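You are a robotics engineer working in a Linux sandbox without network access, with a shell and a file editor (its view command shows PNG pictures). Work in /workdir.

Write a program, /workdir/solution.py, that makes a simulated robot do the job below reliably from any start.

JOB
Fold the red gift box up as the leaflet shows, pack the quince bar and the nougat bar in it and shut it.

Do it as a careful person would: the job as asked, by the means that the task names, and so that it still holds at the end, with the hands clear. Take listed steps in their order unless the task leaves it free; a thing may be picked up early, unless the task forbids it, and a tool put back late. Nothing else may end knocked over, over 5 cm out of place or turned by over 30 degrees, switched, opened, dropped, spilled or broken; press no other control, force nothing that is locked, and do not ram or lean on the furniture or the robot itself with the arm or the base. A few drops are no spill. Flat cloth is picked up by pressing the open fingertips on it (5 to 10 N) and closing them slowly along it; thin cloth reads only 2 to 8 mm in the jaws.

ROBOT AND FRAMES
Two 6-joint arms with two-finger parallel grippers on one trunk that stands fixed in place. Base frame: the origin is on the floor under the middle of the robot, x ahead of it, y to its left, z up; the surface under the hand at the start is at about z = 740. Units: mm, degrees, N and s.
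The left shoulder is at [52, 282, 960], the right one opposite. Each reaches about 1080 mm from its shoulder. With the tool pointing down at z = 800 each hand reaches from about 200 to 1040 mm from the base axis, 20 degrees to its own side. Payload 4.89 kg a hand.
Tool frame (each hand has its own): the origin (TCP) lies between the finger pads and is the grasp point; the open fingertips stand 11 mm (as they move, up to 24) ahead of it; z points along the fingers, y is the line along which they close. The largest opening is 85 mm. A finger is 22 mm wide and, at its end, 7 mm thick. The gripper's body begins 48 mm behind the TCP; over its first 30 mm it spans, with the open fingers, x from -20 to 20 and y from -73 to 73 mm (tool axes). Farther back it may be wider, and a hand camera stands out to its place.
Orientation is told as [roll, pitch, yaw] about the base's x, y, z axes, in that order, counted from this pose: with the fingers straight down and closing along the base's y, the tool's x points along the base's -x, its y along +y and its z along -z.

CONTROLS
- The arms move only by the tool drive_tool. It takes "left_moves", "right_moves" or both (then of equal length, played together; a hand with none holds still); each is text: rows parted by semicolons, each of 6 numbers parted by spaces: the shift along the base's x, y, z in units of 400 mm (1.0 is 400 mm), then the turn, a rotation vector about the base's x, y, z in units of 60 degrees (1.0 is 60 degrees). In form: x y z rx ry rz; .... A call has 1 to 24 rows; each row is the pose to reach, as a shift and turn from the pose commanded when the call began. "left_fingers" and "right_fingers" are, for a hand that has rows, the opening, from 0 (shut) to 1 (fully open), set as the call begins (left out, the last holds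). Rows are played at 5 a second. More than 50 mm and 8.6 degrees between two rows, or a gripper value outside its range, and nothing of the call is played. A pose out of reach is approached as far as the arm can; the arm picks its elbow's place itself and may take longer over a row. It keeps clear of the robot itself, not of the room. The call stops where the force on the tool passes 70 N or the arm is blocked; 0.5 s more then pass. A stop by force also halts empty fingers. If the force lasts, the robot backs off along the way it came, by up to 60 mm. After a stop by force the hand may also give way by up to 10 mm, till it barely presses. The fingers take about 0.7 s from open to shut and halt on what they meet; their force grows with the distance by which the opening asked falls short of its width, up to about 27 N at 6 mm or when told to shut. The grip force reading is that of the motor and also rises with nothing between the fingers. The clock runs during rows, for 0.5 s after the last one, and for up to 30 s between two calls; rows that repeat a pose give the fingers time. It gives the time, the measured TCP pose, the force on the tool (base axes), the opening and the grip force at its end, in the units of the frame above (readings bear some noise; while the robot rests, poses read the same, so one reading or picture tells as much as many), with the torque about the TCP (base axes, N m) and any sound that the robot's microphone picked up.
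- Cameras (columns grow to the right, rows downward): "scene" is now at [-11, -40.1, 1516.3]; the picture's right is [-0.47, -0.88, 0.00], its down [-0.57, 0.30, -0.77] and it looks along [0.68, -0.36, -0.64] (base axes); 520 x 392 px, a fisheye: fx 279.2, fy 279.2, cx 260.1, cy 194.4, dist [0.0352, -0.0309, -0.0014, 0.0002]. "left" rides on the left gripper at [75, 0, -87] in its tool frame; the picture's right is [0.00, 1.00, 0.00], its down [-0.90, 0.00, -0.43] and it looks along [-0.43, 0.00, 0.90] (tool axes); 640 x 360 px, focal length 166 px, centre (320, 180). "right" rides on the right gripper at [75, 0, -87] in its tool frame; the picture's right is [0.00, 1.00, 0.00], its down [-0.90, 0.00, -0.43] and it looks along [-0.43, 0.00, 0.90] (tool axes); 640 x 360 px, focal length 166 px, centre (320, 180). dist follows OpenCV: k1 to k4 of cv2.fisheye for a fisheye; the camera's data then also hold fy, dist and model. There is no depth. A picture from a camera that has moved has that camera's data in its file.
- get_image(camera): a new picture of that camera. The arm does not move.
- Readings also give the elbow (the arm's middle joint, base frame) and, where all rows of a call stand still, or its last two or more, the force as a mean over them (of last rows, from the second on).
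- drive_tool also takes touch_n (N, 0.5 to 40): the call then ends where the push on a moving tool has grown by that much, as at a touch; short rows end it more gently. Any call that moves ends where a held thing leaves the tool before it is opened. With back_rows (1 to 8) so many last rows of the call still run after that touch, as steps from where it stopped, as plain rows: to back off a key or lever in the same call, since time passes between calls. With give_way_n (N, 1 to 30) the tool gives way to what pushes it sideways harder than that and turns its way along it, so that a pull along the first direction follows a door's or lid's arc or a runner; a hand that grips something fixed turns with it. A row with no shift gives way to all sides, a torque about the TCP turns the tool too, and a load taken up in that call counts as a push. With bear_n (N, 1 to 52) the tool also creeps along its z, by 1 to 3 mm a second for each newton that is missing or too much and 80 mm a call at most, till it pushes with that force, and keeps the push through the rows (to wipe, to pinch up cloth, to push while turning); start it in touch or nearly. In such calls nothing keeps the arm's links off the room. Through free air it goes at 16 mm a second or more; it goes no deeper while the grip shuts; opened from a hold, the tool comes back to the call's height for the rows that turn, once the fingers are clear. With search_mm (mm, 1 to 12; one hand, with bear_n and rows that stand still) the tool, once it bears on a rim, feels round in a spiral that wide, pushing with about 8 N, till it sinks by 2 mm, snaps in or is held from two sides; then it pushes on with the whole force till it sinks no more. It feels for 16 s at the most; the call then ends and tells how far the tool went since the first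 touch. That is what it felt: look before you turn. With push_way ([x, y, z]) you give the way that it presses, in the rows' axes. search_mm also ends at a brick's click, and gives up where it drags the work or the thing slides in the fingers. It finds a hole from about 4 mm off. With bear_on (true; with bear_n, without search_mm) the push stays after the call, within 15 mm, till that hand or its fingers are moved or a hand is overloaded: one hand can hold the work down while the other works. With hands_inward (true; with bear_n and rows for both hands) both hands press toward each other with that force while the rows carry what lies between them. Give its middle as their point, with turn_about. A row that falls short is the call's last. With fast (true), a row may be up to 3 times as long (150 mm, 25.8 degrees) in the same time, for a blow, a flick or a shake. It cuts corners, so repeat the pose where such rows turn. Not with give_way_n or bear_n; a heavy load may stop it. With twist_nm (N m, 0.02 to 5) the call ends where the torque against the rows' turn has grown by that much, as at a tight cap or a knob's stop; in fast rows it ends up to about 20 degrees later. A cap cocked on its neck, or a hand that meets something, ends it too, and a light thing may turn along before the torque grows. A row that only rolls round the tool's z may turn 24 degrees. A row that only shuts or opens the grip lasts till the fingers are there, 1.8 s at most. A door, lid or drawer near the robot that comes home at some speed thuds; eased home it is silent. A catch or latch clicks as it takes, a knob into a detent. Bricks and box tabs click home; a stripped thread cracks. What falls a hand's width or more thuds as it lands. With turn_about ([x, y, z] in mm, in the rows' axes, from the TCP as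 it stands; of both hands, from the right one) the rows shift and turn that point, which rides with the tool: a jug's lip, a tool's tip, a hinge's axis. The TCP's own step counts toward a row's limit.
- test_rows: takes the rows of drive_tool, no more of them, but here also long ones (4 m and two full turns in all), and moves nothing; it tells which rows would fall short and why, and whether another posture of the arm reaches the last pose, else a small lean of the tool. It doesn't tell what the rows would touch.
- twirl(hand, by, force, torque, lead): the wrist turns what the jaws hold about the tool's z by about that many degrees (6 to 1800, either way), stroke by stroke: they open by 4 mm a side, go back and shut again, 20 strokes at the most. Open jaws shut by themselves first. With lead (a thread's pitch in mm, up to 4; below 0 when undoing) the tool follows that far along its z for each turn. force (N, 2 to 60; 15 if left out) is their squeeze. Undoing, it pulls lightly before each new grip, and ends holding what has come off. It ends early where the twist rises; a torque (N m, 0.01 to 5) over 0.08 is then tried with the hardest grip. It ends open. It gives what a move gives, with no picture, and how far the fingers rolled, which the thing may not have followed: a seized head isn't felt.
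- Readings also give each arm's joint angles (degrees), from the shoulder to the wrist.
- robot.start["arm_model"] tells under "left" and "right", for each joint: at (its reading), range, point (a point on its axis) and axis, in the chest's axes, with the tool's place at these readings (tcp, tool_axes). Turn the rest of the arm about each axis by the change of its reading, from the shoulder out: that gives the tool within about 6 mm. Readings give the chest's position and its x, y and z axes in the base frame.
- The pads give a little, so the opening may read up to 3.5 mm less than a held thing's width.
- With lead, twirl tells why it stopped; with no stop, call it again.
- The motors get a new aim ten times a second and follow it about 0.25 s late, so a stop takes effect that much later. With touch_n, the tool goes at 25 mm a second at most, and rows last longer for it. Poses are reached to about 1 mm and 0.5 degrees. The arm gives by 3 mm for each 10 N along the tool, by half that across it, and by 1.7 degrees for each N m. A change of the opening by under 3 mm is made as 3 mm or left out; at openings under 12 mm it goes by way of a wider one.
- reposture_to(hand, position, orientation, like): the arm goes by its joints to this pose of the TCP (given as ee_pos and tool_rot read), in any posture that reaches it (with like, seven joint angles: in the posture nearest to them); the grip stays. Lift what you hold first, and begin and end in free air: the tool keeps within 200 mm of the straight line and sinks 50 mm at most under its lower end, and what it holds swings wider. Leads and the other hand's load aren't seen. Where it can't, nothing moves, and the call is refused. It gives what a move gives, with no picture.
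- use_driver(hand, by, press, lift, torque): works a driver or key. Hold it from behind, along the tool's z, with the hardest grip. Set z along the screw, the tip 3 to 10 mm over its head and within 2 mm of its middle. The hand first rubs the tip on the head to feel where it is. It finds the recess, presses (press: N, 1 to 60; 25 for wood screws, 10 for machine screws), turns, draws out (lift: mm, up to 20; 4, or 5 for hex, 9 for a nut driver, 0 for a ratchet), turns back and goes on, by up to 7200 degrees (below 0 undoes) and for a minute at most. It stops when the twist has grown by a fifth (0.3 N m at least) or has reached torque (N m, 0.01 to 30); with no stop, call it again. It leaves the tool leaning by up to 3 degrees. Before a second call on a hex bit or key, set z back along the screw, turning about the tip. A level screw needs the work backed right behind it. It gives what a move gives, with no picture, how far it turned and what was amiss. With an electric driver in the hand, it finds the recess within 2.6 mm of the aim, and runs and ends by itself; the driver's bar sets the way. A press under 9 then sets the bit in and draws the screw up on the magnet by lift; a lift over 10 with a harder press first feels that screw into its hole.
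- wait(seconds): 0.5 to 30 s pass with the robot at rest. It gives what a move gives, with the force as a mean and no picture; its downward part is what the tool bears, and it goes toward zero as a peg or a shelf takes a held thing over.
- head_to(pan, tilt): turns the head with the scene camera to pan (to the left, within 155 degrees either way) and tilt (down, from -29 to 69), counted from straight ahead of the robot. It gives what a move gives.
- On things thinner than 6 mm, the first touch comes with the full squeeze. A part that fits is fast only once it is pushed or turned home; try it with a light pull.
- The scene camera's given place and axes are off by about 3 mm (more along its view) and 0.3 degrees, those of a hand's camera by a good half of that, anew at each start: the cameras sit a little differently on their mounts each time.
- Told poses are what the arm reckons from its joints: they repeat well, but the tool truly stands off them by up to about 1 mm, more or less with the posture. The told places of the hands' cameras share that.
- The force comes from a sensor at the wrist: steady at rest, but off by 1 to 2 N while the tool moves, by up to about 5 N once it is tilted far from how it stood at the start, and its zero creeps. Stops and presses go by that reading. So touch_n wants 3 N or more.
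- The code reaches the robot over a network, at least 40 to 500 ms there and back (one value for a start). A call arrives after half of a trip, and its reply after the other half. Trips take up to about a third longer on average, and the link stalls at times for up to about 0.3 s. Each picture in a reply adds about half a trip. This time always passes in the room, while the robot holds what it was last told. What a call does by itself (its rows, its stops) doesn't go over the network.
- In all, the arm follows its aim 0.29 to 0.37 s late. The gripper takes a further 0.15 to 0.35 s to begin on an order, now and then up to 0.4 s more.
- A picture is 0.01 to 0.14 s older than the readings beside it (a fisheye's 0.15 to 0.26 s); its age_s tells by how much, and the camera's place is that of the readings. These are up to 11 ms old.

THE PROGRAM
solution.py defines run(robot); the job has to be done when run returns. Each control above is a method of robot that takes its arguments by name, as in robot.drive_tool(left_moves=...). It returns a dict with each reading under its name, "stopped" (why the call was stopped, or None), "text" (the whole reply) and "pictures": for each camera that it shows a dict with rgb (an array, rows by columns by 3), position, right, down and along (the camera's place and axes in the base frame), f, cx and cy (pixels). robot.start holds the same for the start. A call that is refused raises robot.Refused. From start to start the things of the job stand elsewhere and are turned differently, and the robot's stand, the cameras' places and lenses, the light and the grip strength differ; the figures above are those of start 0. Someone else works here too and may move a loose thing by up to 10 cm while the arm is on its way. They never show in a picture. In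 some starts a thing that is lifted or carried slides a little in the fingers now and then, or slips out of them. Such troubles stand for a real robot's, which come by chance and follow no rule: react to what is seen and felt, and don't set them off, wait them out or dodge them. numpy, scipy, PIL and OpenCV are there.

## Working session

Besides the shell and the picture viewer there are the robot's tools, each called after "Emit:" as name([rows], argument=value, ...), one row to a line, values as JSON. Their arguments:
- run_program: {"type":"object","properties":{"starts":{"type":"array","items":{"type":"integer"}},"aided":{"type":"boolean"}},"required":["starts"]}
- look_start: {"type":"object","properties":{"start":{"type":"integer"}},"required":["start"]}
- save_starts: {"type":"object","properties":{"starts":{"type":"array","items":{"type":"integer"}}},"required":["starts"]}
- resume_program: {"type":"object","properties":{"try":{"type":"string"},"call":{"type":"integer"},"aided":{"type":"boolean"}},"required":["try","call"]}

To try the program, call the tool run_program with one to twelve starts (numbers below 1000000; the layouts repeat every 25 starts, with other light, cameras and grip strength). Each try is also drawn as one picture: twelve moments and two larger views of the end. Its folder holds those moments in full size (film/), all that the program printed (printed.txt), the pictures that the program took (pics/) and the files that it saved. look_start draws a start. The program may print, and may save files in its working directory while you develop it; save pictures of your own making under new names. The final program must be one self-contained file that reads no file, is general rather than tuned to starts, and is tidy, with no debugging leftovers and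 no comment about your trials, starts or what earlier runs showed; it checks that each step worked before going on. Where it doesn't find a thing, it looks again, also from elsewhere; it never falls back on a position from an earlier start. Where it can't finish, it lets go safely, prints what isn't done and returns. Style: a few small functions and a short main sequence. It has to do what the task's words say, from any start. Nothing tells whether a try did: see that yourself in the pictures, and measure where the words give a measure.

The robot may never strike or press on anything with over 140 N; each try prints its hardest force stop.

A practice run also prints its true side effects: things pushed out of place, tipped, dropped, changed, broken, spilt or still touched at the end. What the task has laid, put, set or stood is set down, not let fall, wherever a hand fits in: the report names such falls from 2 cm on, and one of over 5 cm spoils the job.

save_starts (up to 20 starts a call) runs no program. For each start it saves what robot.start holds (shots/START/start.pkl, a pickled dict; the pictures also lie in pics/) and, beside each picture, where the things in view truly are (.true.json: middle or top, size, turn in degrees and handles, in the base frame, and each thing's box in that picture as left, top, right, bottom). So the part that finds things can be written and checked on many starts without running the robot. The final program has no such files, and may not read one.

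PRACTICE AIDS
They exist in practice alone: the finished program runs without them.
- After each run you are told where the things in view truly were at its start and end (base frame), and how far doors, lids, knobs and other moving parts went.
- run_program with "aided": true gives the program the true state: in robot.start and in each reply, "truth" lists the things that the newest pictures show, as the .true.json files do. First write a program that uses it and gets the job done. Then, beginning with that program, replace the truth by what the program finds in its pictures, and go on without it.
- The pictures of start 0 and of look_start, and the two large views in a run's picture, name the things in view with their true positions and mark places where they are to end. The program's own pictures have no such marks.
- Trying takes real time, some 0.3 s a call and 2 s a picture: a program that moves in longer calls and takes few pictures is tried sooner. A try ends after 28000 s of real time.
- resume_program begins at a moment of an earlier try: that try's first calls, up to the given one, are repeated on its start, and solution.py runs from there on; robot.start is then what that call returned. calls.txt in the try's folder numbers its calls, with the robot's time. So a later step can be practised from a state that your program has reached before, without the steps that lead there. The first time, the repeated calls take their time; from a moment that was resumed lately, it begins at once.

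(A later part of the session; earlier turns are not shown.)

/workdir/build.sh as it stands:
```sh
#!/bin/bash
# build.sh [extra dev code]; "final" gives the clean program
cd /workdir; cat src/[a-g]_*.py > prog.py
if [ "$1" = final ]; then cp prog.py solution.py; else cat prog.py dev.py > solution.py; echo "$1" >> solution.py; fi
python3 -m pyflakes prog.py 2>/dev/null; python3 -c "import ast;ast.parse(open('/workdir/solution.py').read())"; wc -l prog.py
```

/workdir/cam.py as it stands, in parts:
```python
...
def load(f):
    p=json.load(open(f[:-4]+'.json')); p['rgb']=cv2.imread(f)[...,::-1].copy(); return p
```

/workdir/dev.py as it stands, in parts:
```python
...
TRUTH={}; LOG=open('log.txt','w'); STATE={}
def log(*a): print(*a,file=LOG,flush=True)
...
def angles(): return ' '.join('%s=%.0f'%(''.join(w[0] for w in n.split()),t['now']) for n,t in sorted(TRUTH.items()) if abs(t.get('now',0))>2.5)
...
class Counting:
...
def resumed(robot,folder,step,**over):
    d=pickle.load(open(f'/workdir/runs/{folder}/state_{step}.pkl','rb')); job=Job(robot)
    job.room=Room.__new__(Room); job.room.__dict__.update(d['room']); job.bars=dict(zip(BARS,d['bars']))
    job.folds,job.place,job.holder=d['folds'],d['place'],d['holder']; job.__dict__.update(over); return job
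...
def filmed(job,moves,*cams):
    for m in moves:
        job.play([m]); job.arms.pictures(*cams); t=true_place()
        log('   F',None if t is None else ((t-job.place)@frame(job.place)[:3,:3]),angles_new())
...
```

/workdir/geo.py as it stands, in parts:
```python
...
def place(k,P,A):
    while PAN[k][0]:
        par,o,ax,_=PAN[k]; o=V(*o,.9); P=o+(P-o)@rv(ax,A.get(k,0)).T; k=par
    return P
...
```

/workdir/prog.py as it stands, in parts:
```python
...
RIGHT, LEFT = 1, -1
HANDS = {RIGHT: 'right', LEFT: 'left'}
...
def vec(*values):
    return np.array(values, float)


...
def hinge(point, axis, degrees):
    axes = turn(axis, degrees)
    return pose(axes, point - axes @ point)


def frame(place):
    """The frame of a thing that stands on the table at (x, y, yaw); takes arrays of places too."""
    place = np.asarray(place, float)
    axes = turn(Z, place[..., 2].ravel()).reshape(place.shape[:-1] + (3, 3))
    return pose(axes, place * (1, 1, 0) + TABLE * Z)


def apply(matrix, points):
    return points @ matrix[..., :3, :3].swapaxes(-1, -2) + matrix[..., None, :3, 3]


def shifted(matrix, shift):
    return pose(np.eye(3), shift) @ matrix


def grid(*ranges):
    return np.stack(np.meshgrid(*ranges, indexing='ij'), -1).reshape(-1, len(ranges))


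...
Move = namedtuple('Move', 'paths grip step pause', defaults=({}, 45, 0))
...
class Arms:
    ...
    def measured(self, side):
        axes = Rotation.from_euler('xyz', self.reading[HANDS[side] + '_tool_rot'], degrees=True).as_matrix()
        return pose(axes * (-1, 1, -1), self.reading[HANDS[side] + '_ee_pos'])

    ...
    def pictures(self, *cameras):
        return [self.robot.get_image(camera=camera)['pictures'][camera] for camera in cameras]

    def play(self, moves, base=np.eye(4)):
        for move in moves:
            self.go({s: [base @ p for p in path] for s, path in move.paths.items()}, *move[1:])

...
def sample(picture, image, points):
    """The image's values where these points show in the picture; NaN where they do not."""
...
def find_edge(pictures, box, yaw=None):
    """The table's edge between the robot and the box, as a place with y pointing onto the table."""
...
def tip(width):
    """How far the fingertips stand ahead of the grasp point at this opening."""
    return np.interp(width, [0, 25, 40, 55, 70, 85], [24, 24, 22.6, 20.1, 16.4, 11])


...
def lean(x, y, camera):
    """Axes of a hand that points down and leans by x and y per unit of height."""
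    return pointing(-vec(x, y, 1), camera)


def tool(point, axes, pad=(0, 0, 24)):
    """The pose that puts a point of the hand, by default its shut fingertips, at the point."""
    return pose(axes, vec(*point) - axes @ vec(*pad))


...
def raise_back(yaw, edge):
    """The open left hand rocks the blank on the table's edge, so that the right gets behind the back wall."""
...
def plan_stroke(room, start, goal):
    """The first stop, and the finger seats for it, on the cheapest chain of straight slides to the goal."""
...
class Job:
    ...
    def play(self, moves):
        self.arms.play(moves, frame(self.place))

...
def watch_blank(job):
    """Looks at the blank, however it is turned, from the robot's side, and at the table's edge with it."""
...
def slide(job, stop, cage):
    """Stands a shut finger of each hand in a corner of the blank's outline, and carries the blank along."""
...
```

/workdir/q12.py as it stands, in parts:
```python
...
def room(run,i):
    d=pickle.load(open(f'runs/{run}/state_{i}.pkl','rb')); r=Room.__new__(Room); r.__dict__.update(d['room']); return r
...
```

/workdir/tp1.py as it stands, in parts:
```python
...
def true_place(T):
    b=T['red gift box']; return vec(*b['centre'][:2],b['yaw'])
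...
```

```bash
cd /workdir && cat geo.py chk.py q7.py
```

```text
# offline clearance checker, box frame (z=0 table)
import numpy as np, cv2
from scipy.spatial import cKDTree
from lib1 import *
def fill(poly,h=2.5):
    poly=np.array(poly,float); lo,hi=poly.min(0),poly.max(0)
    g=np.stack(np.meshgrid(np.arange(lo[0],hi[0],h*2),np.arange(lo[1],hi[1],h*2)),-1).reshape(-1,2)
    g=g[[cv2.pointPolygonTest(poly.astype(np.float32),tuple(map(float,p)),False)>0 for p in g]]
    e=[a+(b-a)*np.linspace(0,1,int(np.linalg.norm(b-a)/h)+2)[:,None] for a,b in zip(poly,np.roll(poly,-1,0))]
    P=np.vstack([g.reshape(-1,2)]+e); return np.c_[P,np.full(len(P),.9)]
rect=lambda a,b,c,d:[(a,c),(b,c),(b,d),(a,d)]
EAR=[(88.3,58.5),(138,59.5),(140,61),(140,98.5),(116,112.3),(88.3,114)]
WING=[(82.5,119),(95,121.5),(106,129),(116,139),(125,150),(134.5,165),(134.5,202.5),(82.5,220.5)]
PAN={'base':(None,None,None,rect(-90.5,90.5,-56,56)),'fw':('base',(0,-56),-X,rect(-88.3,88.3,-116,-56)),'bw':('base',(0,56),X,rect(-88.3,88.3,56,116)),
 'lid':('bw',(0,116),X,rect(-82.5,82.5,116,225.5)),'tuck':('lid',(0,225.5),X,[(-78.5,225.5),(78.5,225.5),(78.5,257),(72,273),(57,279.5),(-57,279.5),(-72,273),(-78.5,257)])}
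for s,n in((1,'R'),(-1,'L')):
    m=lambda p,sy=1:np.array(p)*[s,sy]
    PAN.update({'fe'+n:('fw',(s*88.3,0),-s*Y,m(EAR,-1)),'be'+n:('bw',(s*88.3,0),-s*Y,m(EAR)),'w'+n:('lid',(s*82.5,0),-s*Y,m(WING)),
     'ow'+n:('base',(s*90.5,0),-s*Y,m(rect(90.5,150.7,-56,56))),'wt'+n:('ow'+n,(s*150.7,0),-s*Y,m(rect(150.7,155.5,-54,54))),'iw'+n:('wt'+n,(s*155.5,0),-s*Y,m([(155.5,-53.5),(215,-50.5),(215,50.5),(155.5,53.5)]))})
PTS={k:fill(v[3]) for k,v in PAN.items()}
def place(k,P,A):
    while PAN[k][0]:
        par,o,ax,_=PAN[k]; o=V(*o,.9); P=o+(P-o)@rv(ax,A.get(k,0)).T; k=par
    return P
def panels(A): return {k:place(k,P,A) for k,P in PTS.items()}
_G={}
def gripper(w):
    """surface points in the tool frame, labels"""
    if w in _G: return _G[w]
    t=tip(w); out=[]; lab=[]
    def slab(x0,x1,y0,y1,z,name,cap=False):
        P=fill(rect(x0,x1,y0,y1),2 if name[0]=='f' else 4)
        if not cap: P=P[(np.minimum(abs(P[:,0]-x0),abs(P[:,0]-x1))<.1)|(np.minimum(abs(P[:,1]-y0),abs(P[:,1]-y1))<.1)]
        P[:,2]=z; out.append(P); lab.extend([name]*len(P))
    for z in np.arange(t,-76,-2.):
        d=t-z; c=63+10*min(w/40,1)
        yo=np.interp(d,[0,3,6,38,46,t+65-30*w/85,t+70,t+80],[w/2+7,w/2+7,w/2+12,w/2+13,w/2+22,c,c,45+28*w/85])
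        yi=w/2 if d<38 else np.interp(z,[-55,t-38],[0,w/2]); hx=np.interp(d,[39,44,60],[11,15,19])
        for g in(1,-1): slab(-hx,hx,*sorted((g*yi,g*yo)),z,('f' if d<40 else 'k')+'+-'[g<0],d==0)
    slab(-19,19,-22,22,-48,'palm',True)
    for z in np.arange(-76,-250,-4.):
        a=np.linspace(0,6.28,40); r=37.5 if z<-96 else 30
        out.append(np.c_[r*np.cos(a),42*np.sin(a),0*a+z]); lab+=['body']*40
        if -120<z<-80: slab(30,97,-22,22,z,'cam',z>-86)
        if -127<z<-80: slab(-56,-20,-25,25,z,'block',z>-86)
    _G[w]=np.vstack(out),np.array(lab); return _G[w]
def clear(pose,w,A,skip=(),limit=12,extra={}):
    G,lab=gripper(w); W=pose[0]-V(0,0,740)+G@pose[1].T; T=cKDTree(W); res=[]
    for k,P in {**panels(A),**extra}.items():
        if k in skip: continue
        d,i=T.query(P,distance_upper_bound=limit); j=d.argmin()
        if d[j]<limit: res.append('%s:%s %.0f'%(k,lab[i[j]],d[j]))
    j=W[:,2].argmin()
    if W[j,2]<limit: res.append('table:%s %.0f'%(lab[j],W[j,2]))
    return ', '.join(res)
def pushed(pose,w,A,k,lo=-30,hi=179,gap=2.):
    """largest angle of flap k that still touches the gripper (searching down from hi), contact point"""
    G,lab=gripper(w); W=pose[0]-V(0,0,740)+G@pose[1].T; T=cKDTree(W)
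    for a in np.arange(hi,lo,-1.):
        P=place(k,PTS[k],{**A,k:a}); d,i=T.query(P,distance_upper_bound=gap); j=d.argmin()
        if d[j]<gap: return a,str(lab[i[j]]),P[j].round().tolist()
def pts(pose,w): return pose[0]-V(0,0,740)+gripper(w)[0]@pose[1].T
B0=Box(0,0,0)
# offline clearance of moves against the panels
import geo,sys,numpy as np
exec(''.join(open('src/'+f).read() for f in('a_base.py','b_arms.py','c_vision.py','d_room.py','e_moves.py')))
np.set_printoptions(precision=1,suppress=True,linewidth=200)
B=frame((640,120,-110)); Bi=np.linalg.inv(B)
def trace(moves,A,which,start=None,w=None,limit=9,skip=()):
    cur={s:B@watch(s) for s in HANDS}; cur.update({s:B@p for s,p in (start or {}).items()}); W={1:85,-1:85}; W.update(w or {})
    for i,m in enumerate(moves):
        W.update(m.grip); rows=rows_through(cur,{s:[B@p for p in path] for s,path in m.paths.items()},20)
        cur={s:rows[s][-1] for s in HANDS}
        if i not in which: continue
        a=A[which.index(i)] if isinstance(A,list) else A
        for s in m.paths:
            out=[]
            for k,T in enumerate(rows[s]):
                T=Bi@T; r=geo.clear((T[:3,3]+740*Z,T[:3,:3]),W[s],a,skip,limit)
                if r: out.append('%d/%d %s'%(k+1,len(rows[s]),r))
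            print('  move',i,HANDS[s],' | '.join(out[:3]+out[3:][-2:]))
if __name__=='__main__':
    print([round(float(geo.tip(w)),1) for w in(0,25,40,55,70,85)])
    E=pose(np.eye(3),(0,-60,0))
    print('raise'); trace(raise_back(E),[{},{},{'bw':55},{'bw':55},{'bw':55}],[0,1,7,9,10])
    print('crease'); trace(crease_back(55,151),[{'bw':55}]*2+[{'bw':88}]*3,[0,2,4,5,6])
    print('front'); trace(crease_front(0,140),[{'bw':88}]*2+[{'bw':88,'fw':88}]*2,[0,2,5,6])
    A={'bw':88,'fw':88}
    for s,n in((1,'R'),(-1,'L')):
        print('take',s); trace([*take_wall(s),*leave_wall(s)],A,[0,3])
        m=[*fold_ear(s,1,152),*fold_ear(s,-1,145),*right_back(s),*lock_side(s)]
        A1={**A,'be'+n:88}; A2={**A1,'fe'+n:88}; A3={**A2,'ow'+n:90,'wt'+n:90,'iw'+n:90}
        print('ears',s); trace(m,[A,A1,A1,A2,A2,A2,A2,A3],[0,2,3,5,6,8,9,18],{-s:on_wall(-s)})
    A={'bw':88,'fw':88,**{k+n:90 for k in('be','fe','ow','wt','iw') for n in 'RL'}}
    print('tuck'); trace([*fold_tuck(-1),*fold_wing(-1)],[A,{**A,'tuck':60},{**A,'tuck':60},{**A,'tuck':60,'wL':93}],[0,5,6,10])
    print('wingR'); trace(fold_wing(1),[{**A,'tuck':60},{**A,'tuck':60,'wR':93}],[0,4])
    print('lid'); trace(shut_lid(),{**A,'tuck':60,'wL':93,'wR':93},[0,2],limit=15)
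    for bar in BARS: print('bar'); trace(put_bar(1,bar),A,[0,1,3],w={1:bar.width})
from chk import *
A={'bw':89,'fw':90,**{k+n:90 for k in('be','fe','ow','wt','iw') for n in 'RL'}}
T=lambda t,l=0,w=0:{**A,'tuck':t,'lid':l,'wR':w,'wL':w}
trace(shut_lid(),[T(59,-5,90)]*3+[T(59,42,90)]+[T(59,54,90)]*2+[T(112,55,90),T(110,67,90),T(100,68,90),T(90,90,90),T(90,90,90),T(90,90,90)],range(12),{},limit=12)
for a in ((115,92,30),(72,51,45),(58,50,41),(58,50,34),(58,50,28),(58,50,10),(58,50,4)):
    P=over_lid(*a); print(a,geo.pushed((P[:3,3]+740*Z,P[:3,:3]),85,T(59,0,90),'lid',-20,100,1.5) if 0 else [ (l,geo.clear((P[:3,3]+740*Z,P[:3,:3]),85,T(59,l,90),('bw',),2.2)) for l in range(100,0,-1) if geo.clear((P[:3,3]+740*Z,P[:3,:3]),85,T(59,l,90),('bw',),2.2)][:1])
```

```bash
cd /workdir && cat > e8.py <<'EOF'
VERBOSE=True
def run(robot):
    job=resumed(Counting(robot),'041_start54',1); job.folds={}; job.place=vec(684,247,-135); job.holder=None
    watch_blank(job)
    edge=np.linalg.inv(frame(job.place))@frame(job.room.edge); log('edge',edge[:3,3],job.room.edge)
    moves=list(raise_back(job.place[2],edge))
    filmed(job,moves[:4],'scene','right')
    for p in moves[4].paths[RIGHT][:1]: filmed(job,[Move({RIGHT:[p]})],'scene','right','left')
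    a,b=moves[4].paths[RIGHT]
    for t in (.4,.6,.8,1): filmed(job,[Move({RIGHT:[shifted(a,t*(b-a)[:3,3])]})],'scene','right','left')
    m=moves[5]
    for i in (0,3,6,9): filmed(job,[Move({s:p[max(0,i-2):i+1] for s,p in m.paths.items()})],'scene','right','left')
EOF
./build.sh "$(cat e8.py)"
```

```text
1258 prog.py
```

Emit:
resume_program(try="runs/041_start54", call=29, aided=true)

```text
start 54: the program ran to its end; ended at 107 s after 51 calls; force stops 0; side effects: gift box right inner is still touched; gift box does not stay where it was left; picture: runs/042_start54/film.png
truly, at the start (base frame, mm): red gift box middle [801.0, 239.0, 741.0], turned -172.0 degrees; quince bar middle [627.0, -59.0, 757.0], turned 77.0 degrees; red gift box inside top [801.0, 235.0, 742.0], turned -172.0 degrees; nougat bar middle [547.0, -36.0, 756.0], turned 70.0 degrees; red gift box right front ear middle [677.0, 307.0, 741.0], turned to -0.0 degrees (shut 90.0, open 0.0); sweets board middle [587.0, -48.0, 744.0], turned 74.0 degrees; red gift box front wall middle [789.0, 324.0, 741.0], turned to 0.0 degrees (shut 90.0, open 0.0); red gift box right outer wall middle [681.0, 223.0, 741.0], turned to -0.0 degrees (shut 90.0, open 0.0); red gift box right wall top middle [649.0, 218.0, 741.0], turned to 0.0 degrees (shut 90.0, open 0.0); red gift box right inner wall middle [617.0, 214.0, 741.0], turned to 0.0 degrees (shut 90.0, open 0.0); red gift box right lid wing middle [719.0, 54.0, 741.0], turned to 0.0 degrees (shut 90.0, open 0.0); red gift box tuck flap middle [834.0, -12.0, 741.0], turned to -0.0 degrees (shut 90.0, open 0.0); red gift box right back ear middle [700.0, 140.0, 741.0], turned to 0.0 degrees (shut 90.0, open 0.0); red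 gift box left front ear middle [902.0, 337.0, 741.0], turned to -0.0 degrees (shut 90.0, open 0.0); red gift box back wall middle [812.0, 153.0, 741.0], turned to -0.0 degrees (shut 90.0, open 0.0); red gift box lid middle [823.0, 69.0, 741.0], turned to -0.0 degrees (shut 90.0, open 0.0)
truly, at the end (base frame, mm): red gift box middle [480.0, 322.0, 676.0], turned -37.0 degrees; quince bar middle [627.0, -59.0, 757.0], turned 77.0 degrees; red gift box inside top [482.0, 325.0, 676.0], turned -37.0 degrees; nougat bar middle [547.0, -36.0, 756.0], turned 70.0 degrees; red gift box right wall top middle [590.0, 238.0, 741.0], turned to -12.3 degrees (shut 90.0, open 0.0); red gift box right inner wall middle [615.0, 219.0, 742.0], turned to -9.0 degrees (shut 90.0, open 0.0); red gift box right outer wall middle [566.0, 257.0, 730.0], turned to -7.6 degrees (shut 90.0, open 0.0); red gift box right back ear middle [611.0, 328.0, 728.0], turned to -1.5 degrees (shut 90.0, open 0.0); red gift box right front ear middle [507.0, 195.0, 731.0], turned to 1.2 degrees (shut 90.0, open 0.0); red gift box right lid wing middle [659.0, 402.0, 723.0], turned to 0.6 degrees (shut 90.0, open 0.0); red gift box back wall middle [533.0, 390.0, 674.0], turned to -0.6 degrees (shut 90.0, open 0.0); sweets board middle [587.0, -48.0, 744.0], turned 74.0 degrees; red gift box front wall middle [428.0, 254.0, 676.0], turned to -1.3 degrees (shut 90.0, open 0.0); red gift box lid middle [585.0, 457.0, 672.0], turned to 0.3 degrees (shut 90.0, open 0.0); red gift box tuck flap middle [635.0, 521.0, 671.0], turned to 0.1 degrees (shut 90.0, open 0.0); red gift box left back ear middle [452.0, 449.0, 620.0], turned to 1.1 degrees (shut 90.0, open 0.0)
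truly, parts that move: red gift box right front ear turns from 90 (shut) to 0 (open) degrees: -0 at the start, -0 to 1.4 on the way, 1.2 at the end; red gift box front wall turns from 90 (shut) to 0 (open) degrees: 0 at the start, -4.7 to 0 on the way, -1.3 at the end; red gift box right outer wall turns from 90 (shut) to 0 (open) degrees: -0 at the start, -7.6 to 0.8 on the way, -7.6 at the end; red gift box right wall top turns from 90 (shut) to 0 (open) degrees: 0 at the start, -12.3 to 0 on the way, -12.3 at the end; red gift box right inner wall turns from 90 (shut) to 0 (open) degrees: 0 at the start, -11.6 to 0 on the way, -9 at the end; red gift box right lid wing turns from 90 (shut) to 0 (open) degrees: 0 at the start, 0 to 0.6 on the way, 0.6 at the end; red gift box tuck flap turns from 90 (shut) to 0 (open) degrees: -0 at the start, -0 to 0.1 on the way, 0.1 at the end; red gift box right back ear turns from 90 (shut) to 0 (open) degrees: 0 at the start, -1.5 to 0 on the way, -1.5 at the end
```

```bash
cd /workdir && cat runs/042_start54/log.txt | cut -c1-200; ls runs/042_start54/pics | grep png | tr '\n' ' '
```

```text
   . t73 L [ 0. -0. -0.] 85.1 R [-0.  0.  0.] 85.1 
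  t72 at [ 684.  247. -135.] moved 1 q0.32 err [-1.   1.3 -0.1] 
edge [ -2.7 -63.    0. ] [ 641.1  293.4 -135.2]
   . t79 L [ 0. -0. -0.] 85.1 R [0. 0. 1.] 0.0 
   F [ 1.1 -1.3 -0.2] 
   . t83 L [0. 0. 0.] 84.7 R [0. 0. 1.] 0.0 
   F [ 1.1 -1.3  0.1] 
   . t85 L [-0. -1.  7.] 85.7 R [0. 0. 1.] 0.0 
   F [ 1.1 -1.3  0.1] 
   . t88 L [ 1.  1. -1.] 85.1 R [0. 0. 1.] 0.0 fw=-4
   F [  0.4 -14.7   0.1] fw=-4
   . t91 L [ 0.  0. -1.] 85.1 R [ 0. -1.  0.] 0.0 
   F [  0.4 -14.7   0.1] 
   . t93 L [ 1.  0. -0.] 85.1 R [ 0. -1.  1.] 0.0 
   F [  1.1 -15.4   0.1] 
   . t94 L [0. 0. 0.] 85.1 R [ 0. -1.  0.] 0.0 fw=-3
   F [  0.4 -16.1   0.1] fw=-3
   . t96 L [ 0.  1. -0.] 85.1 R [ 0. -2.  1.] 0.0 fw=-5
   F [ -8.8 -23.9   3.1] fw=-4
   . t98 L [ 0.  0. -0.] 85.1 R [-0. -1.  0.] 0.0 fw=-4
   F [-14.4 -29.6   6.1] 
   . t99 L [ 1.  0. -0.] 85.1 R [-0. -1.  0.] 0.0 
   F [  87.6 -135.4  102.1] riw=-5 row=-4 rwt=-6
   . t101 L [0. 1. 0.] 85.1 R [-0. -0.  1.] 0.0 riw=-9 row=-5 rwt=-9
   F [ 101.8 -159.4  106.1] riw=-9 row=-5 rwt=-9
   . t104 L [1. 0. 1.] 85.1 R [-0. -0.  0.] 0.0 riw=-12 row=-7 rwt=-12
   F [  94.8 -183.5  100.1] riw=-12 row=-7 rwt=-12
   . t106 L [ 2. -4. 13.] 86.5 R [-0. -0.  1.] 0.0 riw=-9 row=-8
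   F [  91.3 -196.9   98.1] riw=-9 row=-8
041_left.png 042_right.png 045_scene.png 046_right.png 048_scene.png 049_right.png 051_scene.png 052_right.png 054_scene.png 055_right.png 057_scene.png 058_right.png 059_left.png 061_scene.png 062_right.png 063_left.png 065_scene.png 066_right.png 067_left.png 069_scene.png 070_right.png 071_left.png 073_scene.png 074_right.png 075_left.png 077_scene.png 078_right.png 079_left.png 081_scene.png 082_right.png 083_left.png 085_scene.png 086_right.png 087_left.png 089_scene.png 090_right.png 091_left.png 
```

View /workdir/runs/042_start54/film.png

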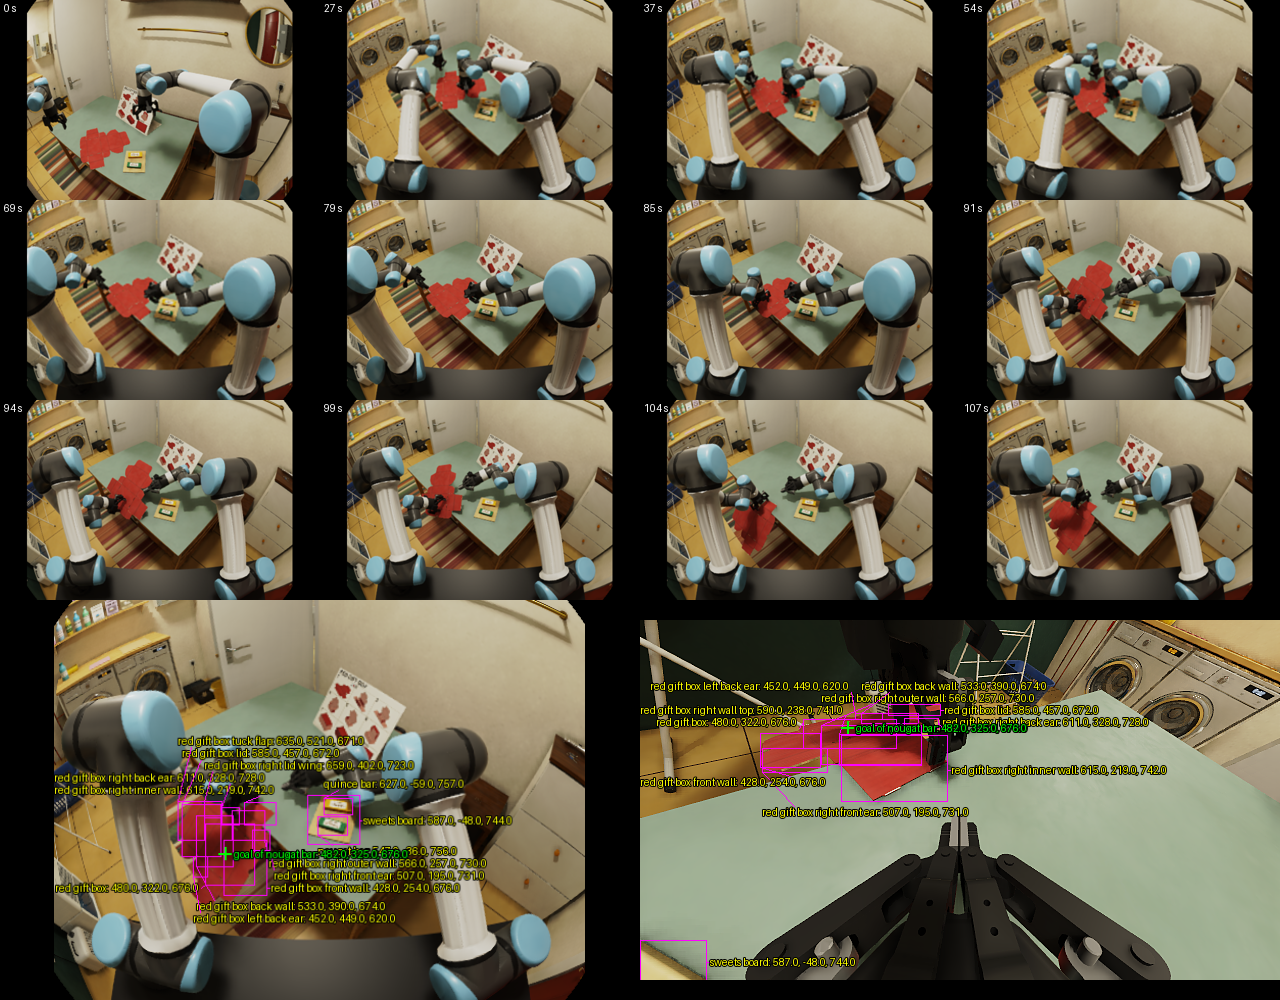

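```bash
cd /workdir && python3 - <<'EOF'
import cv2,numpy as np
f=lambda n:cv2.imread(f'runs/042_start54/pics/{n}.png')
rows=[np.hstack([f(a),f(b)]) for a,b in(('058_right','059_left'),('066_right','067_left'),('070_right','071_left'),('074_right','075_left'))]
cv2.imwrite('v/a.png',np.vstack(rows))
EOF
```

```text
(no output)
```

View /workdir/v/a.png

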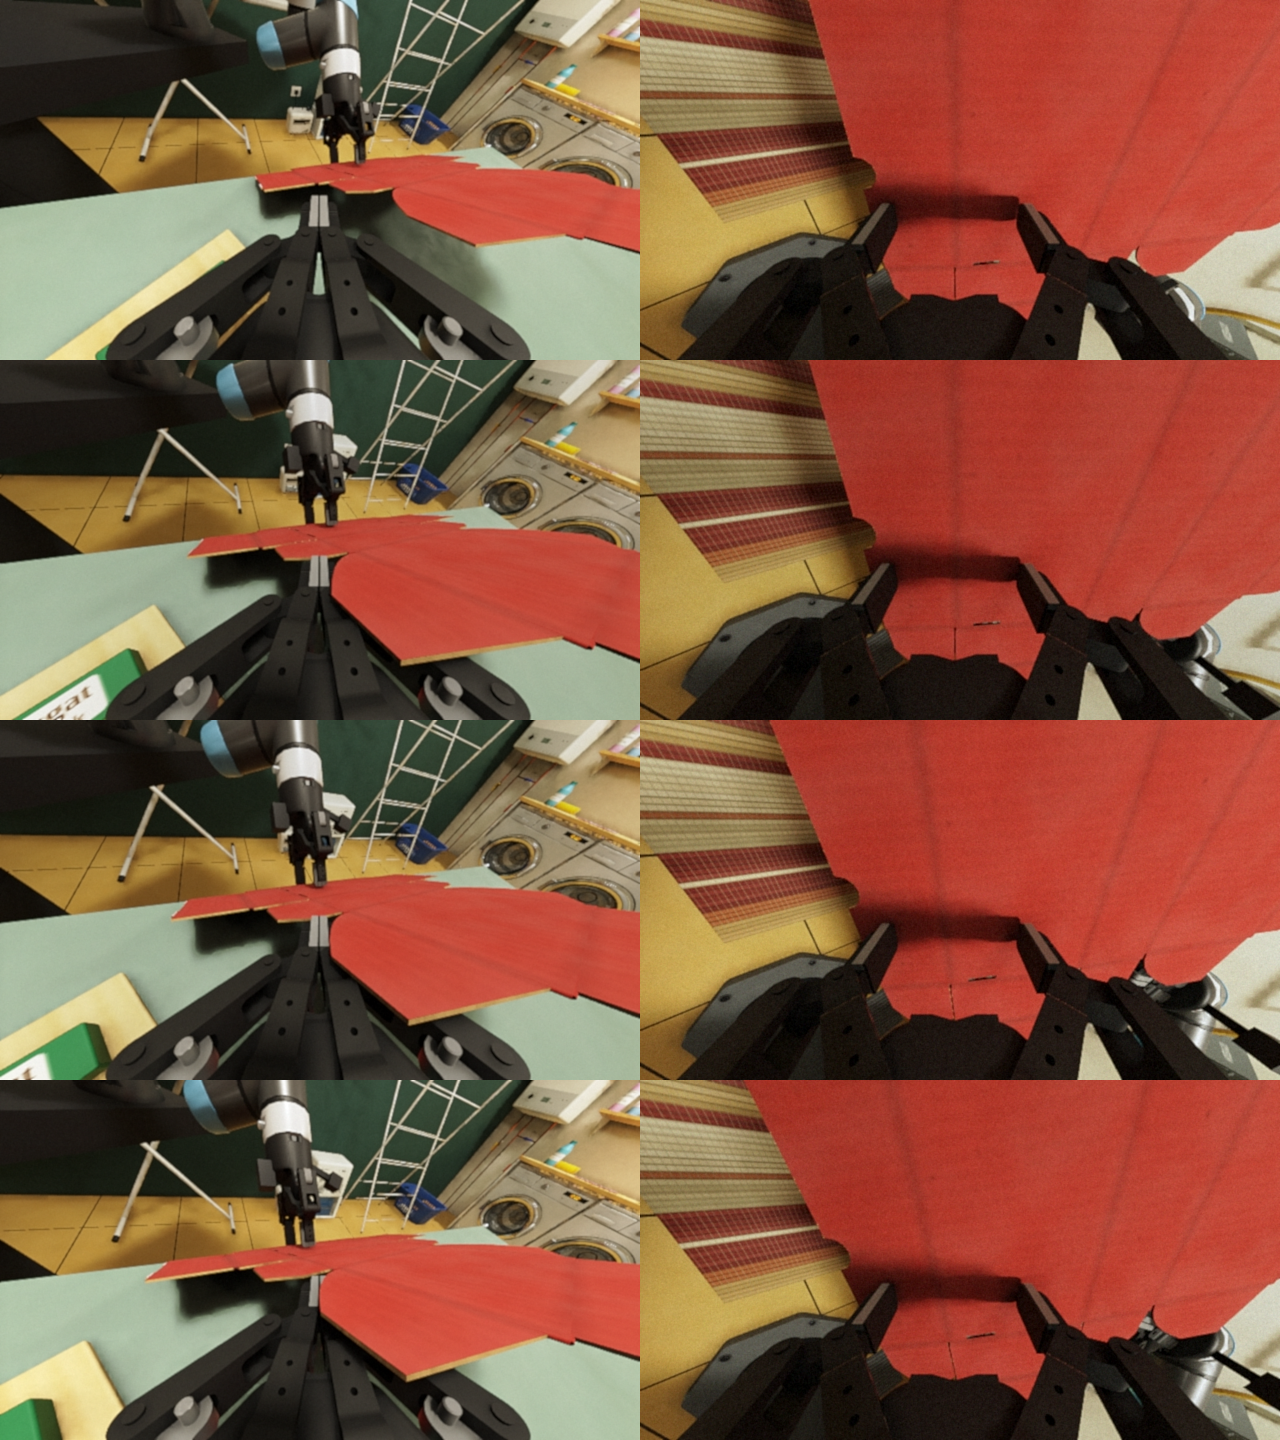

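```bash
cd /workdir && cat cam.py | head -40; cat > q13.py <<'EOF'
from prog import *
import json,sys,glob
np.set_printoptions(precision=1,suppress=True,linewidth=200)
def pic(run,n):
    d=json.load(open(f'runs/{run}/pics/{n}.json')); d['rgb']=cv2.imread(f'runs/{run}/pics/{n}.png')[...,::-1].copy(); return d
def strip(p,edge,xs=np.arange(-330,330,1.),ys=np.arange(30,-30,-.5)):
    P=apply(frame(edge),grid(xs,ys,[0])).reshape(len(xs),len(ys),3).swapaxes(0,1)
    im=np.dstack([np.nan_to_num(sample(p,p['rgb'][...,c].astype(float),P)) for c in range(3)]).astype(np.uint8)[...,::-1].copy()
    im=cv2.resize(im,None,fx=2,fy=1); im[60,::6]=(255,255,0); return im
if __name__=='__main__':
    e=vec(641.1,293.4,-135.2)
    cv2.imwrite('v/a.png',np.vstack([strip(pic('042_start54',n),e) for n in('041_left','042_right','046_right','058_right','045_scene')]))
EOF
python3 q13.py
```

```text
import numpy as np, cv2
def project(pic,P):
    P=np.asarray(P,float); d=P-np.array(pic['position'])
    x,y,z=d@np.array(pic['right']),d@np.array(pic['down']),d@np.array(pic['along'])
    if pic.get('model')=='fisheye':
        r=np.hypot(x,y)+1e-9; t=np.arctan2(r,z); k=pic['dist']
        s=t*(1+k[0]*t**2+k[1]*t**4+k[2]*t**6+k[3]*t**8)/r
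        s=np.where(t<1.3,s,np.nan)
    else: s=np.where(z>1,1/np.maximum(z,1),np.nan)
    return np.stack([pic['cx']+pic['f']*x*s,pic['cy']+pic.get('fy',pic['f'])*y*s],-1)
def ortho(pic,P):
    uv=np.nan_to_num(project(pic,P),nan=-99).astype(np.float32)
    return cv2.remap(pic['rgb'],uv[...,0]-.5,uv[...,1]-.5,cv2.INTER_LINEAR)
import json
def load(f):
    p=json.load(open(f[:-4]+'.json')); p['rgb']=cv2.imread(f)[...,::-1].copy(); return p
```

View /workdir/v/a.png

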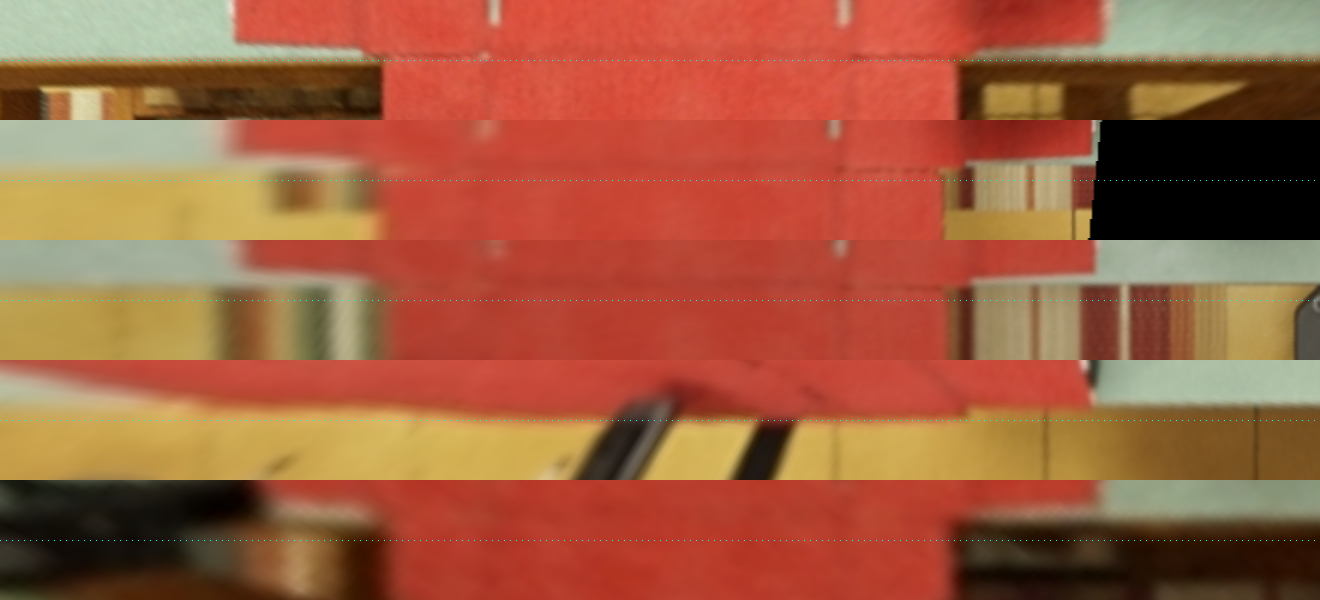

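```bash
cd /workdir && cat > e8.py <<'EOF'
VERBOSE=True
def where(job):
    job.arms.pictures('scene','left','right'); inv=np.linalg.inv(frame(job.place)); P={n:(inv@(*t['centre'],1))[:3] for n,t in TRUTH.items() if n in('red gift box','lid','back wall','front wall','tuck flap','right back ear','right lid wing')}
    log('   W',{k:v for k,v in P.items()},angles())
def run(robot):
    job=resumed(Counting(robot),'041_start54',1); job.folds={}; job.place=vec(684,247,-135); job.holder=None
    watch_blank(job)
    edge=np.linalg.inv(frame(job.place))@frame(job.room.edge); log('edge',edge[:3,3],job.room.edge)
    for p in job.pictures: log(find_edge([p],job.place,job.room.edge[2]))
    rocked=lambda a:edge@hinge(0*X,X,a)@np.linalg.inv(edge)
    clamp=lambda a,h:rocked(a)@tool((30,-58,h),lean(0,0,-X),(0,0,tip(85)))
    moves=list(raise_back(job.place[2],edge))
    job.play(moves[:3]); where(job)
    for a in (15,30,45):
        job.play([Move({LEFT:[clamp(a-10,-1.5),clamp(a-5,-1.5),clamp(a,-1.5)]},pause=.4)]); where(job)
    for h in(-3.5,-5.5,-7.5):
        job.play([Move({LEFT:[clamp(45,h)]},pause=.4)]); where(job)
    job.play([Move({LEFT:[clamp(a,-5.5) for a in range(45,-1,-5)]},pause=.4)]); where(job)
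    job.play([Move({LEFT:[clamp(0,30)]},pause=.4)]); where(job)
EOF
./build.sh "$(cat e8.py)"
```

```text
1258 prog.py
```

Emit:
resume_program(try="runs/041_start54", call=29, aided=true)

```text
start 54: the program ran to its end; ended at 105 s after 41 calls; force stops 0; side effects: none; picture: runs/043_start54/film.png
truly, at the start (base frame, mm): red gift box middle [801.0, 239.0, 741.0], turned -172.0 degrees; quince bar middle [627.0, -59.0, 757.0], turned 77.0 degrees; red gift box inside top [801.0, 235.0, 742.0], turned -172.0 degrees; nougat bar middle [547.0, -36.0, 756.0], turned 70.0 degrees; red gift box right front ear middle [677.0, 307.0, 741.0], turned to -0.0 degrees (shut 90.0, open 0.0); sweets board middle [587.0, -48.0, 744.0], turned 74.0 degrees; red gift box front wall middle [789.0, 324.0, 741.0], turned to 0.0 degrees (shut 90.0, open 0.0); red gift box right outer wall middle [681.0, 223.0, 741.0], turned to -0.0 degrees (shut 90.0, open 0.0); red gift box right wall top middle [649.0, 218.0, 741.0], turned to 0.0 degrees (shut 90.0, open 0.0); red gift box right inner wall middle [617.0, 214.0, 741.0], turned to 0.0 degrees (shut 90.0, open 0.0); red gift box right lid wing middle [719.0, 54.0, 741.0], turned to 0.0 degrees (shut 90.0, open 0.0); red gift box tuck flap middle [834.0, -12.0, 741.0], turned to -0.0 degrees (shut 90.0, open 0.0); red gift box right back ear middle [700.0, 140.0, 741.0], turned to 0.0 degrees (shut 90.0, open 0.0); red gift box left front ear middle [902.0, 337.0, 741.0], turned to -0.0 degrees (shut 90.0, open 0.0); red gift box back wall middle [812.0, 153.0, 741.0], turned to -0.0 degrees (shut 90.0, open 0.0); red gift box lid middle [823.0, 69.0, 741.0], turned to -0.0 degrees (shut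 90.0, open 0.0)
truly, at the end (base frame, mm): red gift box middle [682.0, 248.0, 741.0], turned -135.0 degrees; quince bar middle [627.0, -59.0, 757.0], turned 77.0 degrees; red gift box inside top [685.0, 245.0, 742.0], turned -135.0 degrees; nougat bar middle [547.0, -36.0, 756.0], turned 70.0 degrees; red gift box front wall middle [622.0, 309.0, 740.0], turned to -1.5 degrees (shut 90.0, open 0.0); red gift box right front ear middle [542.0, 228.0, 740.0], turned to 0.0 degrees (shut 90.0, open 0.0); red gift box right outer wall middle [597.0, 162.0, 741.0], turned to 0.5 degrees (shut 90.0, open 0.0); red gift box right wall top middle [574.0, 140.0, 742.0], turned to -0.0 degrees (shut 90.0, open 0.0); red gift box back wall middle [743.0, 187.0, 741.0], turned to -0.0 degrees (shut 90.0, open 0.0); red gift box left front ear middle [702.0, 388.0, 740.0], turned to 0.0 degrees (shut 90.0, open 0.0); red gift box left outer wall middle [768.0, 334.0, 741.0], turned to 0.4 degrees (shut 90.0, open 0.0); red gift box right back ear middle [662.0, 108.0, 741.0], turned to 0.0 degrees (shut 90.0, open 0.0); red gift box right inner wall middle [551.0, 117.0, 742.0], turned to -0.0 degrees (shut 90.0, open 0.0); red gift box left back ear middle [822.0, 268.0, 741.0], turned to 0.0 degrees (shut 90.0, open 0.0); sweets board middle [587.0, -48.0, 744.0], turned 74.0 degrees; red gift box left inner wall middle [813.0, 379.0, 742.0], turned to -0.0 degrees (shut 90.0, open 0.0)
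truly, parts that move: red gift box right front ear turns from 90 (shut) to 0 (open) degrees: -0 at the start, -0 to -0 on the way, 0 at the end; red gift box front wall turns from 90 (shut) to 0 (open) degrees: 0 at the start, -9.9 to 0 on the way, -1.5 at the end; red gift box right outer wall turns from 90 (shut) to 0 (open) degrees: -0 at the start, -0 to 0.9 on the way, 0.5 at the end; red gift box right wall top turns from 90 (shut) to 0 (open) degrees: 0 at the start, 0 to 0 on the way, -0 at the end; red gift box right inner wall turns from 90 (shut) to 0 (open) degrees: 0 at the start, 0 to 0 on the way, -0 at the end; red gift box right lid wing turns from 90 (shut) to 0 (open) degrees: 0 at the start, 0 to 0 on the way, 0 at the end; red gift box tuck flap turns from 90 (shut) to 0 (open) degrees: -0 at the start, -0 to -0 on the way, -0 at the end; red gift box right back ear turns from 90 (shut) to 0 (open) degrees: 0 at the start, 0 to 0 on the way, 0 at the end
```

```bash
cd /workdir && cat runs/043_start54/log.txt | sed -E 's/array//g; s/ +/ /g; s/red gift box/base/' | cut -c1-330
```

```text
 . t73 L [ 0. -0. -0.] 85.1 R [-0. 0. 0.] 85.1 
 t72 at [ 684. 247. -135.] moved 1 q0.32 err [-1. 1.3 -0.1] 
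edge [ -2.7 -63. 0. ] [ 641.1 293.3 -135.2]
(([ 641.1, 293.5, -135.1]), np.float32(0.4791578))
(([ 640.2, 287.1, -135. ]), np.float32(0.14062978))
 . t80 L [ 0. 0. -0.] 85.1 R [0. 0. 1.] 0.0 
 . t83 L [0. 0. 1.] 84.7 R [0. 0. 1.] 0.0 
 . t84 L [-2. -2. 7.] 85.7 R [0. 0. 1.] 0.0 
 W {'base': ([ 1. , -1.3, 1. ]), 'front wall': ([ 0.5, -86.9, 0. ]), 'back wall': ([ 0.8, 85. , 1. ]), 'right back ear': ([114. , 82.4, 1. ]), 'lid': ([ 0.6, 169.8, 1. ])} 
 . t87 L [ 0. -0. 1.] 85.1 R [0. 0. 1.] 0.0 fw=-6
 W {'base': ([ 0.3, -3.4, 12. ]), 'front wall': ([ 0.5, -85.5, -8. ]), 'back wall': ([ 0.1, 81.4, 29. ]), 'right back ear': ([113.3, 80.2, 28. ]), 'right lid wing': ([104.6, 166.5, 44. ])} fw=-6
 . t90 L [ 0. -0. 0.] 85.1 R [0. 0. 1.] 0.0 fw=-5
 W {'base': ([ 0.3, -7.7, 24. ]), 'front wall': ([ 0.5, -84. , -14. ]), 'back wall': ([ 0.1, 71.5, 59. ]), 'right back ear': ([113.3, 70.3, 58. ]), 'right lid wing': ([104.6, 150.9, 93. ])} fw=-5
 . t92 L [ 1. 1. -1.] 85.1 R [0. 0. 1.] 0.0 fw=-4
 W {'base': ([ 0.3, -14.7, 36. ]), 'front wall': ([ 0.5, -79.8, -20. ]), 'right back ear': ([112.6, 51.2, 89. ]), 'back wall': ([ 0.2, 51.7, 90. ]), 'right lid wing': ([104.7, 121.2, 143. ])} fw=-4
 . t94 L [0. 0. 0.] 85.1 R [0. 0. 1.] 0.0 
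 W {'base': ([ 0.3, -17.6, 38. ]), 'front wall': ([ 1.2, -79.1, -21. ]), 'right back ear': ([113.3, 46.3, 95. ]), 'right lid wing': ([104.7, 112.7, 152. ]), 'back wall': ([ 0.2, 47.5, 96. ])} fw=-4
 . t96 L [1. 2. 2.] 85.1 R [0. 0. 0.] 0.0 fw=-6
 W {'base': ([ -0.4, -16.9, 38. ]), 'front wall': ([ 0.4, -78.4, -21. ]), 'right back ear': ([112.6, 47. , 94. ]), 'right lid wing': ([104.7, 114.2, 151. ]), 'back wall': ([-0.5, 48.2, 95. ])} fw=-6
 . t98 L [-1. 3. 2.] 85.1 R [0. 0. 1.] 0.0 fw=-10
 W {'base': ([ -0.4, -15.5, 37. ]), 'front wall': ([ -0.3, -77.7, -22. ]), 'right back ear': ([112.6, 49.8, 90. ]), 'back wall': ([-0.5, 51. , 92. ]), 'right lid wing': ([104.7, 118.4, 146. ])} fw=-10
 . t102 L [ 1. -3. 11.] 86.1 R [0. 0. 1.] 0.0 fw=-4
 W {'base': ([ 0.3, -2. , 1. ]), 'front wall': ([ 0.5, -86.9, -1. ]), 'back wall': ([ 0.1, 84.3, 1. ]), 'right back ear': ([113.3, 83.1, 1. ]), 'lid': ([ -0.1, 169.1, 1. ])} fw=-4
 . t104 L [ 0. -0. -0.] 85.1 R [0. 0. 0.] 0.0 
 W {'base': ([ 0.3, -2. , 1. ]), 'front wall': ([ -0.2, -87.6, 0. ]), 'back wall': ([ 0.1, 84.3, 1. ]), 'right back ear': ([113.3, 83.1, 1. ])} 
```

```bash
cd /workdir && sed -n 104,120p runs/041_start55/calls.txt | tr '\n' ';'; cat > e8.py <<'EOF'
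VERBOSE=True
def run(robot):
    job=resumed(Counting(robot),'041_start55',1); job.folds={}; job.place=vec(652,145,-93); job.holder=None
    watch_blank(job); log(job.room.edge)
    stop,cage=plan_stroke(job.room,job.place,vec(656,132,-91)); log(cage)
    go=job.arms.go
    def filmed_go(*a,**k):
        go(*a,**k); job.arms.pictures('left','right'); log('  F',true_place(),{s:job.arms.measured(s)[:3,3]-job.arms.aim[s][:3,3] for s in HANDS})
    job.arms.go=filmed_go
    slide(job,stop,cage)
EOF
./build.sh "$(cat e8.py)"
```

```text
104 203.9 s get_image;105 204.1 s get_image;106 207.6 s drive_tool;107 209.0 s drive_tool;108 210.4 s drive_tool;109 213.0 s drive_tool;110 214.4 s drive_tool;111 217.1 s drive_tool;112 217.2 s get_image;113 217.4 s get_image;114 222.4 s drive_tool;115 222.5 s get_image;116 222.7 s get_image;117 226.0 s drive_tool;118 227.4 s drive_tool;119 228.8 s drive_tool;120 231.4 s drive_tool;1258 prog.py
```

Emit:
resume_program(try="runs/041_start55", call=113, aided=true)

```text
start 55: the program ran to its end; ended at 238 s after 23 calls; force stops 0; side effects: none; picture: runs/044_start55/film.png
truly, at the start (base frame, mm): red gift box middle [775.0, 216.0, 741.0], turned -46.0 degrees; quince bar middle [749.0, -221.0, 757.0], turned -17.0 degrees; red gift box inside top [778.0, 219.0, 742.0], turned -46.0 degrees; nougat bar middle [778.0, -142.0, 756.0], turned -24.0 degrees; sweets board middle [763.0, -181.0, 744.0], turned -20.0 degrees; red gift box left inner wall middle [647.0, 349.0, 741.0], turned to 0.0 degrees (shut 90.0, open 0.0); red gift box left wall top middle [669.0, 326.0, 741.0], turned to 0.0 degrees (shut 90.0, open 0.0); red gift box left outer wall middle [691.0, 303.0, 741.0], turned to -0.0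 degrees (shut 90.0, open 0.0); red gift box left back ear middle [757.0, 356.0, 741.0], turned to 0.0 degrees (shut 90.0, open 0.0); red gift box left front ear middle [636.0, 239.0, 741.0], turned to -0.0 degrees (shut 90.0, open 0.0); red gift box right front ear middle [793.0, 76.0, 741.0], turned to -0.0 degrees (shut 90.0, open 0.0); red gift box left lid wing middle [826.0, 412.0, 741.0], turned to 0.0 degrees (shut 90.0, open 0.0); red gift box back wall middle [837.0, 276.0, 741.0], turned to -0.0 degrees (shut 90.0, open 0.0); red gift box front wall middle [714.0, 157.0, 741.0], turned to 0.0 degrees (shut 90.0, open 0.0); red gift box lid middle [898.0, 335.0, 741.0], turned to 0.0 degrees (shut 90.0, open 0.0); red gift box right inner wall middle [904.0, 83.0, 741.0], turned to 0.0 degrees (shut 90.0, open 0.0)
truly, at the end (base frame, mm): red gift box middle [655.0, 146.0, 742.0], turned -93.0 degrees; red gift box inside top [659.0, 145.0, 743.0], turned -93.0 degrees; nougat bar middle [778.0, -142.0, 756.0], turned -24.0 degrees; red gift box left back ear middle [745.0, 254.0, 741.0], turned to -0.0 degrees (shut 90.0, open 0.0); red gift box right back ear middle [733.0, 29.0, 745.0], turned to 9.8 degrees (shut 90.0, open 0.0); red gift box right lid wing middle [821.0, 31.0, 741.0], turned to -0.0 degrees (shut 90.0, open 0.0); red gift box left lid wing middle [833.0, 241.0, 741.0], turned to -0.0 degrees (shut 90.0, open 0.0); red gift box left outer wall middle [662.0, 267.0, 742.0], turned to 0.2 degrees (shut 90.0, open 0.0); red gift box back wall middle [741.0, 141.0, 741.0], turned to 0.9 degrees (shut 90.0, open 0.0); red gift box left wall top middle [663.0, 299.0, 742.0], turned to 0.0 degrees (shut 90.0, open 0.0); red gift box lid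 middle [826.0, 136.0, 741.0], turned to -0.0 degrees (shut 90.0, open 0.0); red gift box right wall top middle [647.0, -7.0, 742.0], turned to 0.0 degrees (shut 90.0, open 0.0); red gift box right outer wall middle [648.0, 25.0, 742.0], turned to 0.3 degrees (shut 90.0, open 0.0); red gift box left inner wall middle [665.0, 331.0, 742.0], turned to 0.0 degrees (shut 90.0, open 0.0); red gift box right inner wall middle [645.0, -39.0, 742.0], turned to 0.0 degrees (shut 90.0, open 0.0); red gift box tuck flap middle [907.0, 132.0, 741.0], turned to 0.5 degrees (shut 90.0, open 0.0)
truly, parts that move: red gift box left inner wall turns from 90 (shut) to 0 (open) degrees: 0 at the start, 0 to 0 on the way, 0 at the end; red gift box left wall top turns from 90 (shut) to 0 (open) degrees: 0 at the start, 0 to 0 on the way, 0 at the end; red gift box left outer wall turns from 90 (shut) to 0 (open) degrees: -0 at the start, -0 to 0.4 on the way, 0.2 at the end; red gift box left back ear turns from 90 (shut) to 0 (open) degrees: 0 at the start, 0 to 0 on the way, -0 at the end; red gift box left front ear turns from 90 (shut) to 0 (open) degrees: -0 at the start, -0 to -0 on the way, 0 at the end; red gift box right front ear turns from 90 (shut) to 0 (open) degrees: -0 at the start, -0 to 0.2 on the way, 0.2 at the end; red gift box left lid wing turns from 90 (shut) to 0 (open) degrees: 0 at the start, 0 to 0.1 on the way, -0 at the end; red gift box back wall turns from 90 (shut) to 0 (open) degrees: -0 at the start, -1.9 to 1 on the way, 0.9 at the end
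```

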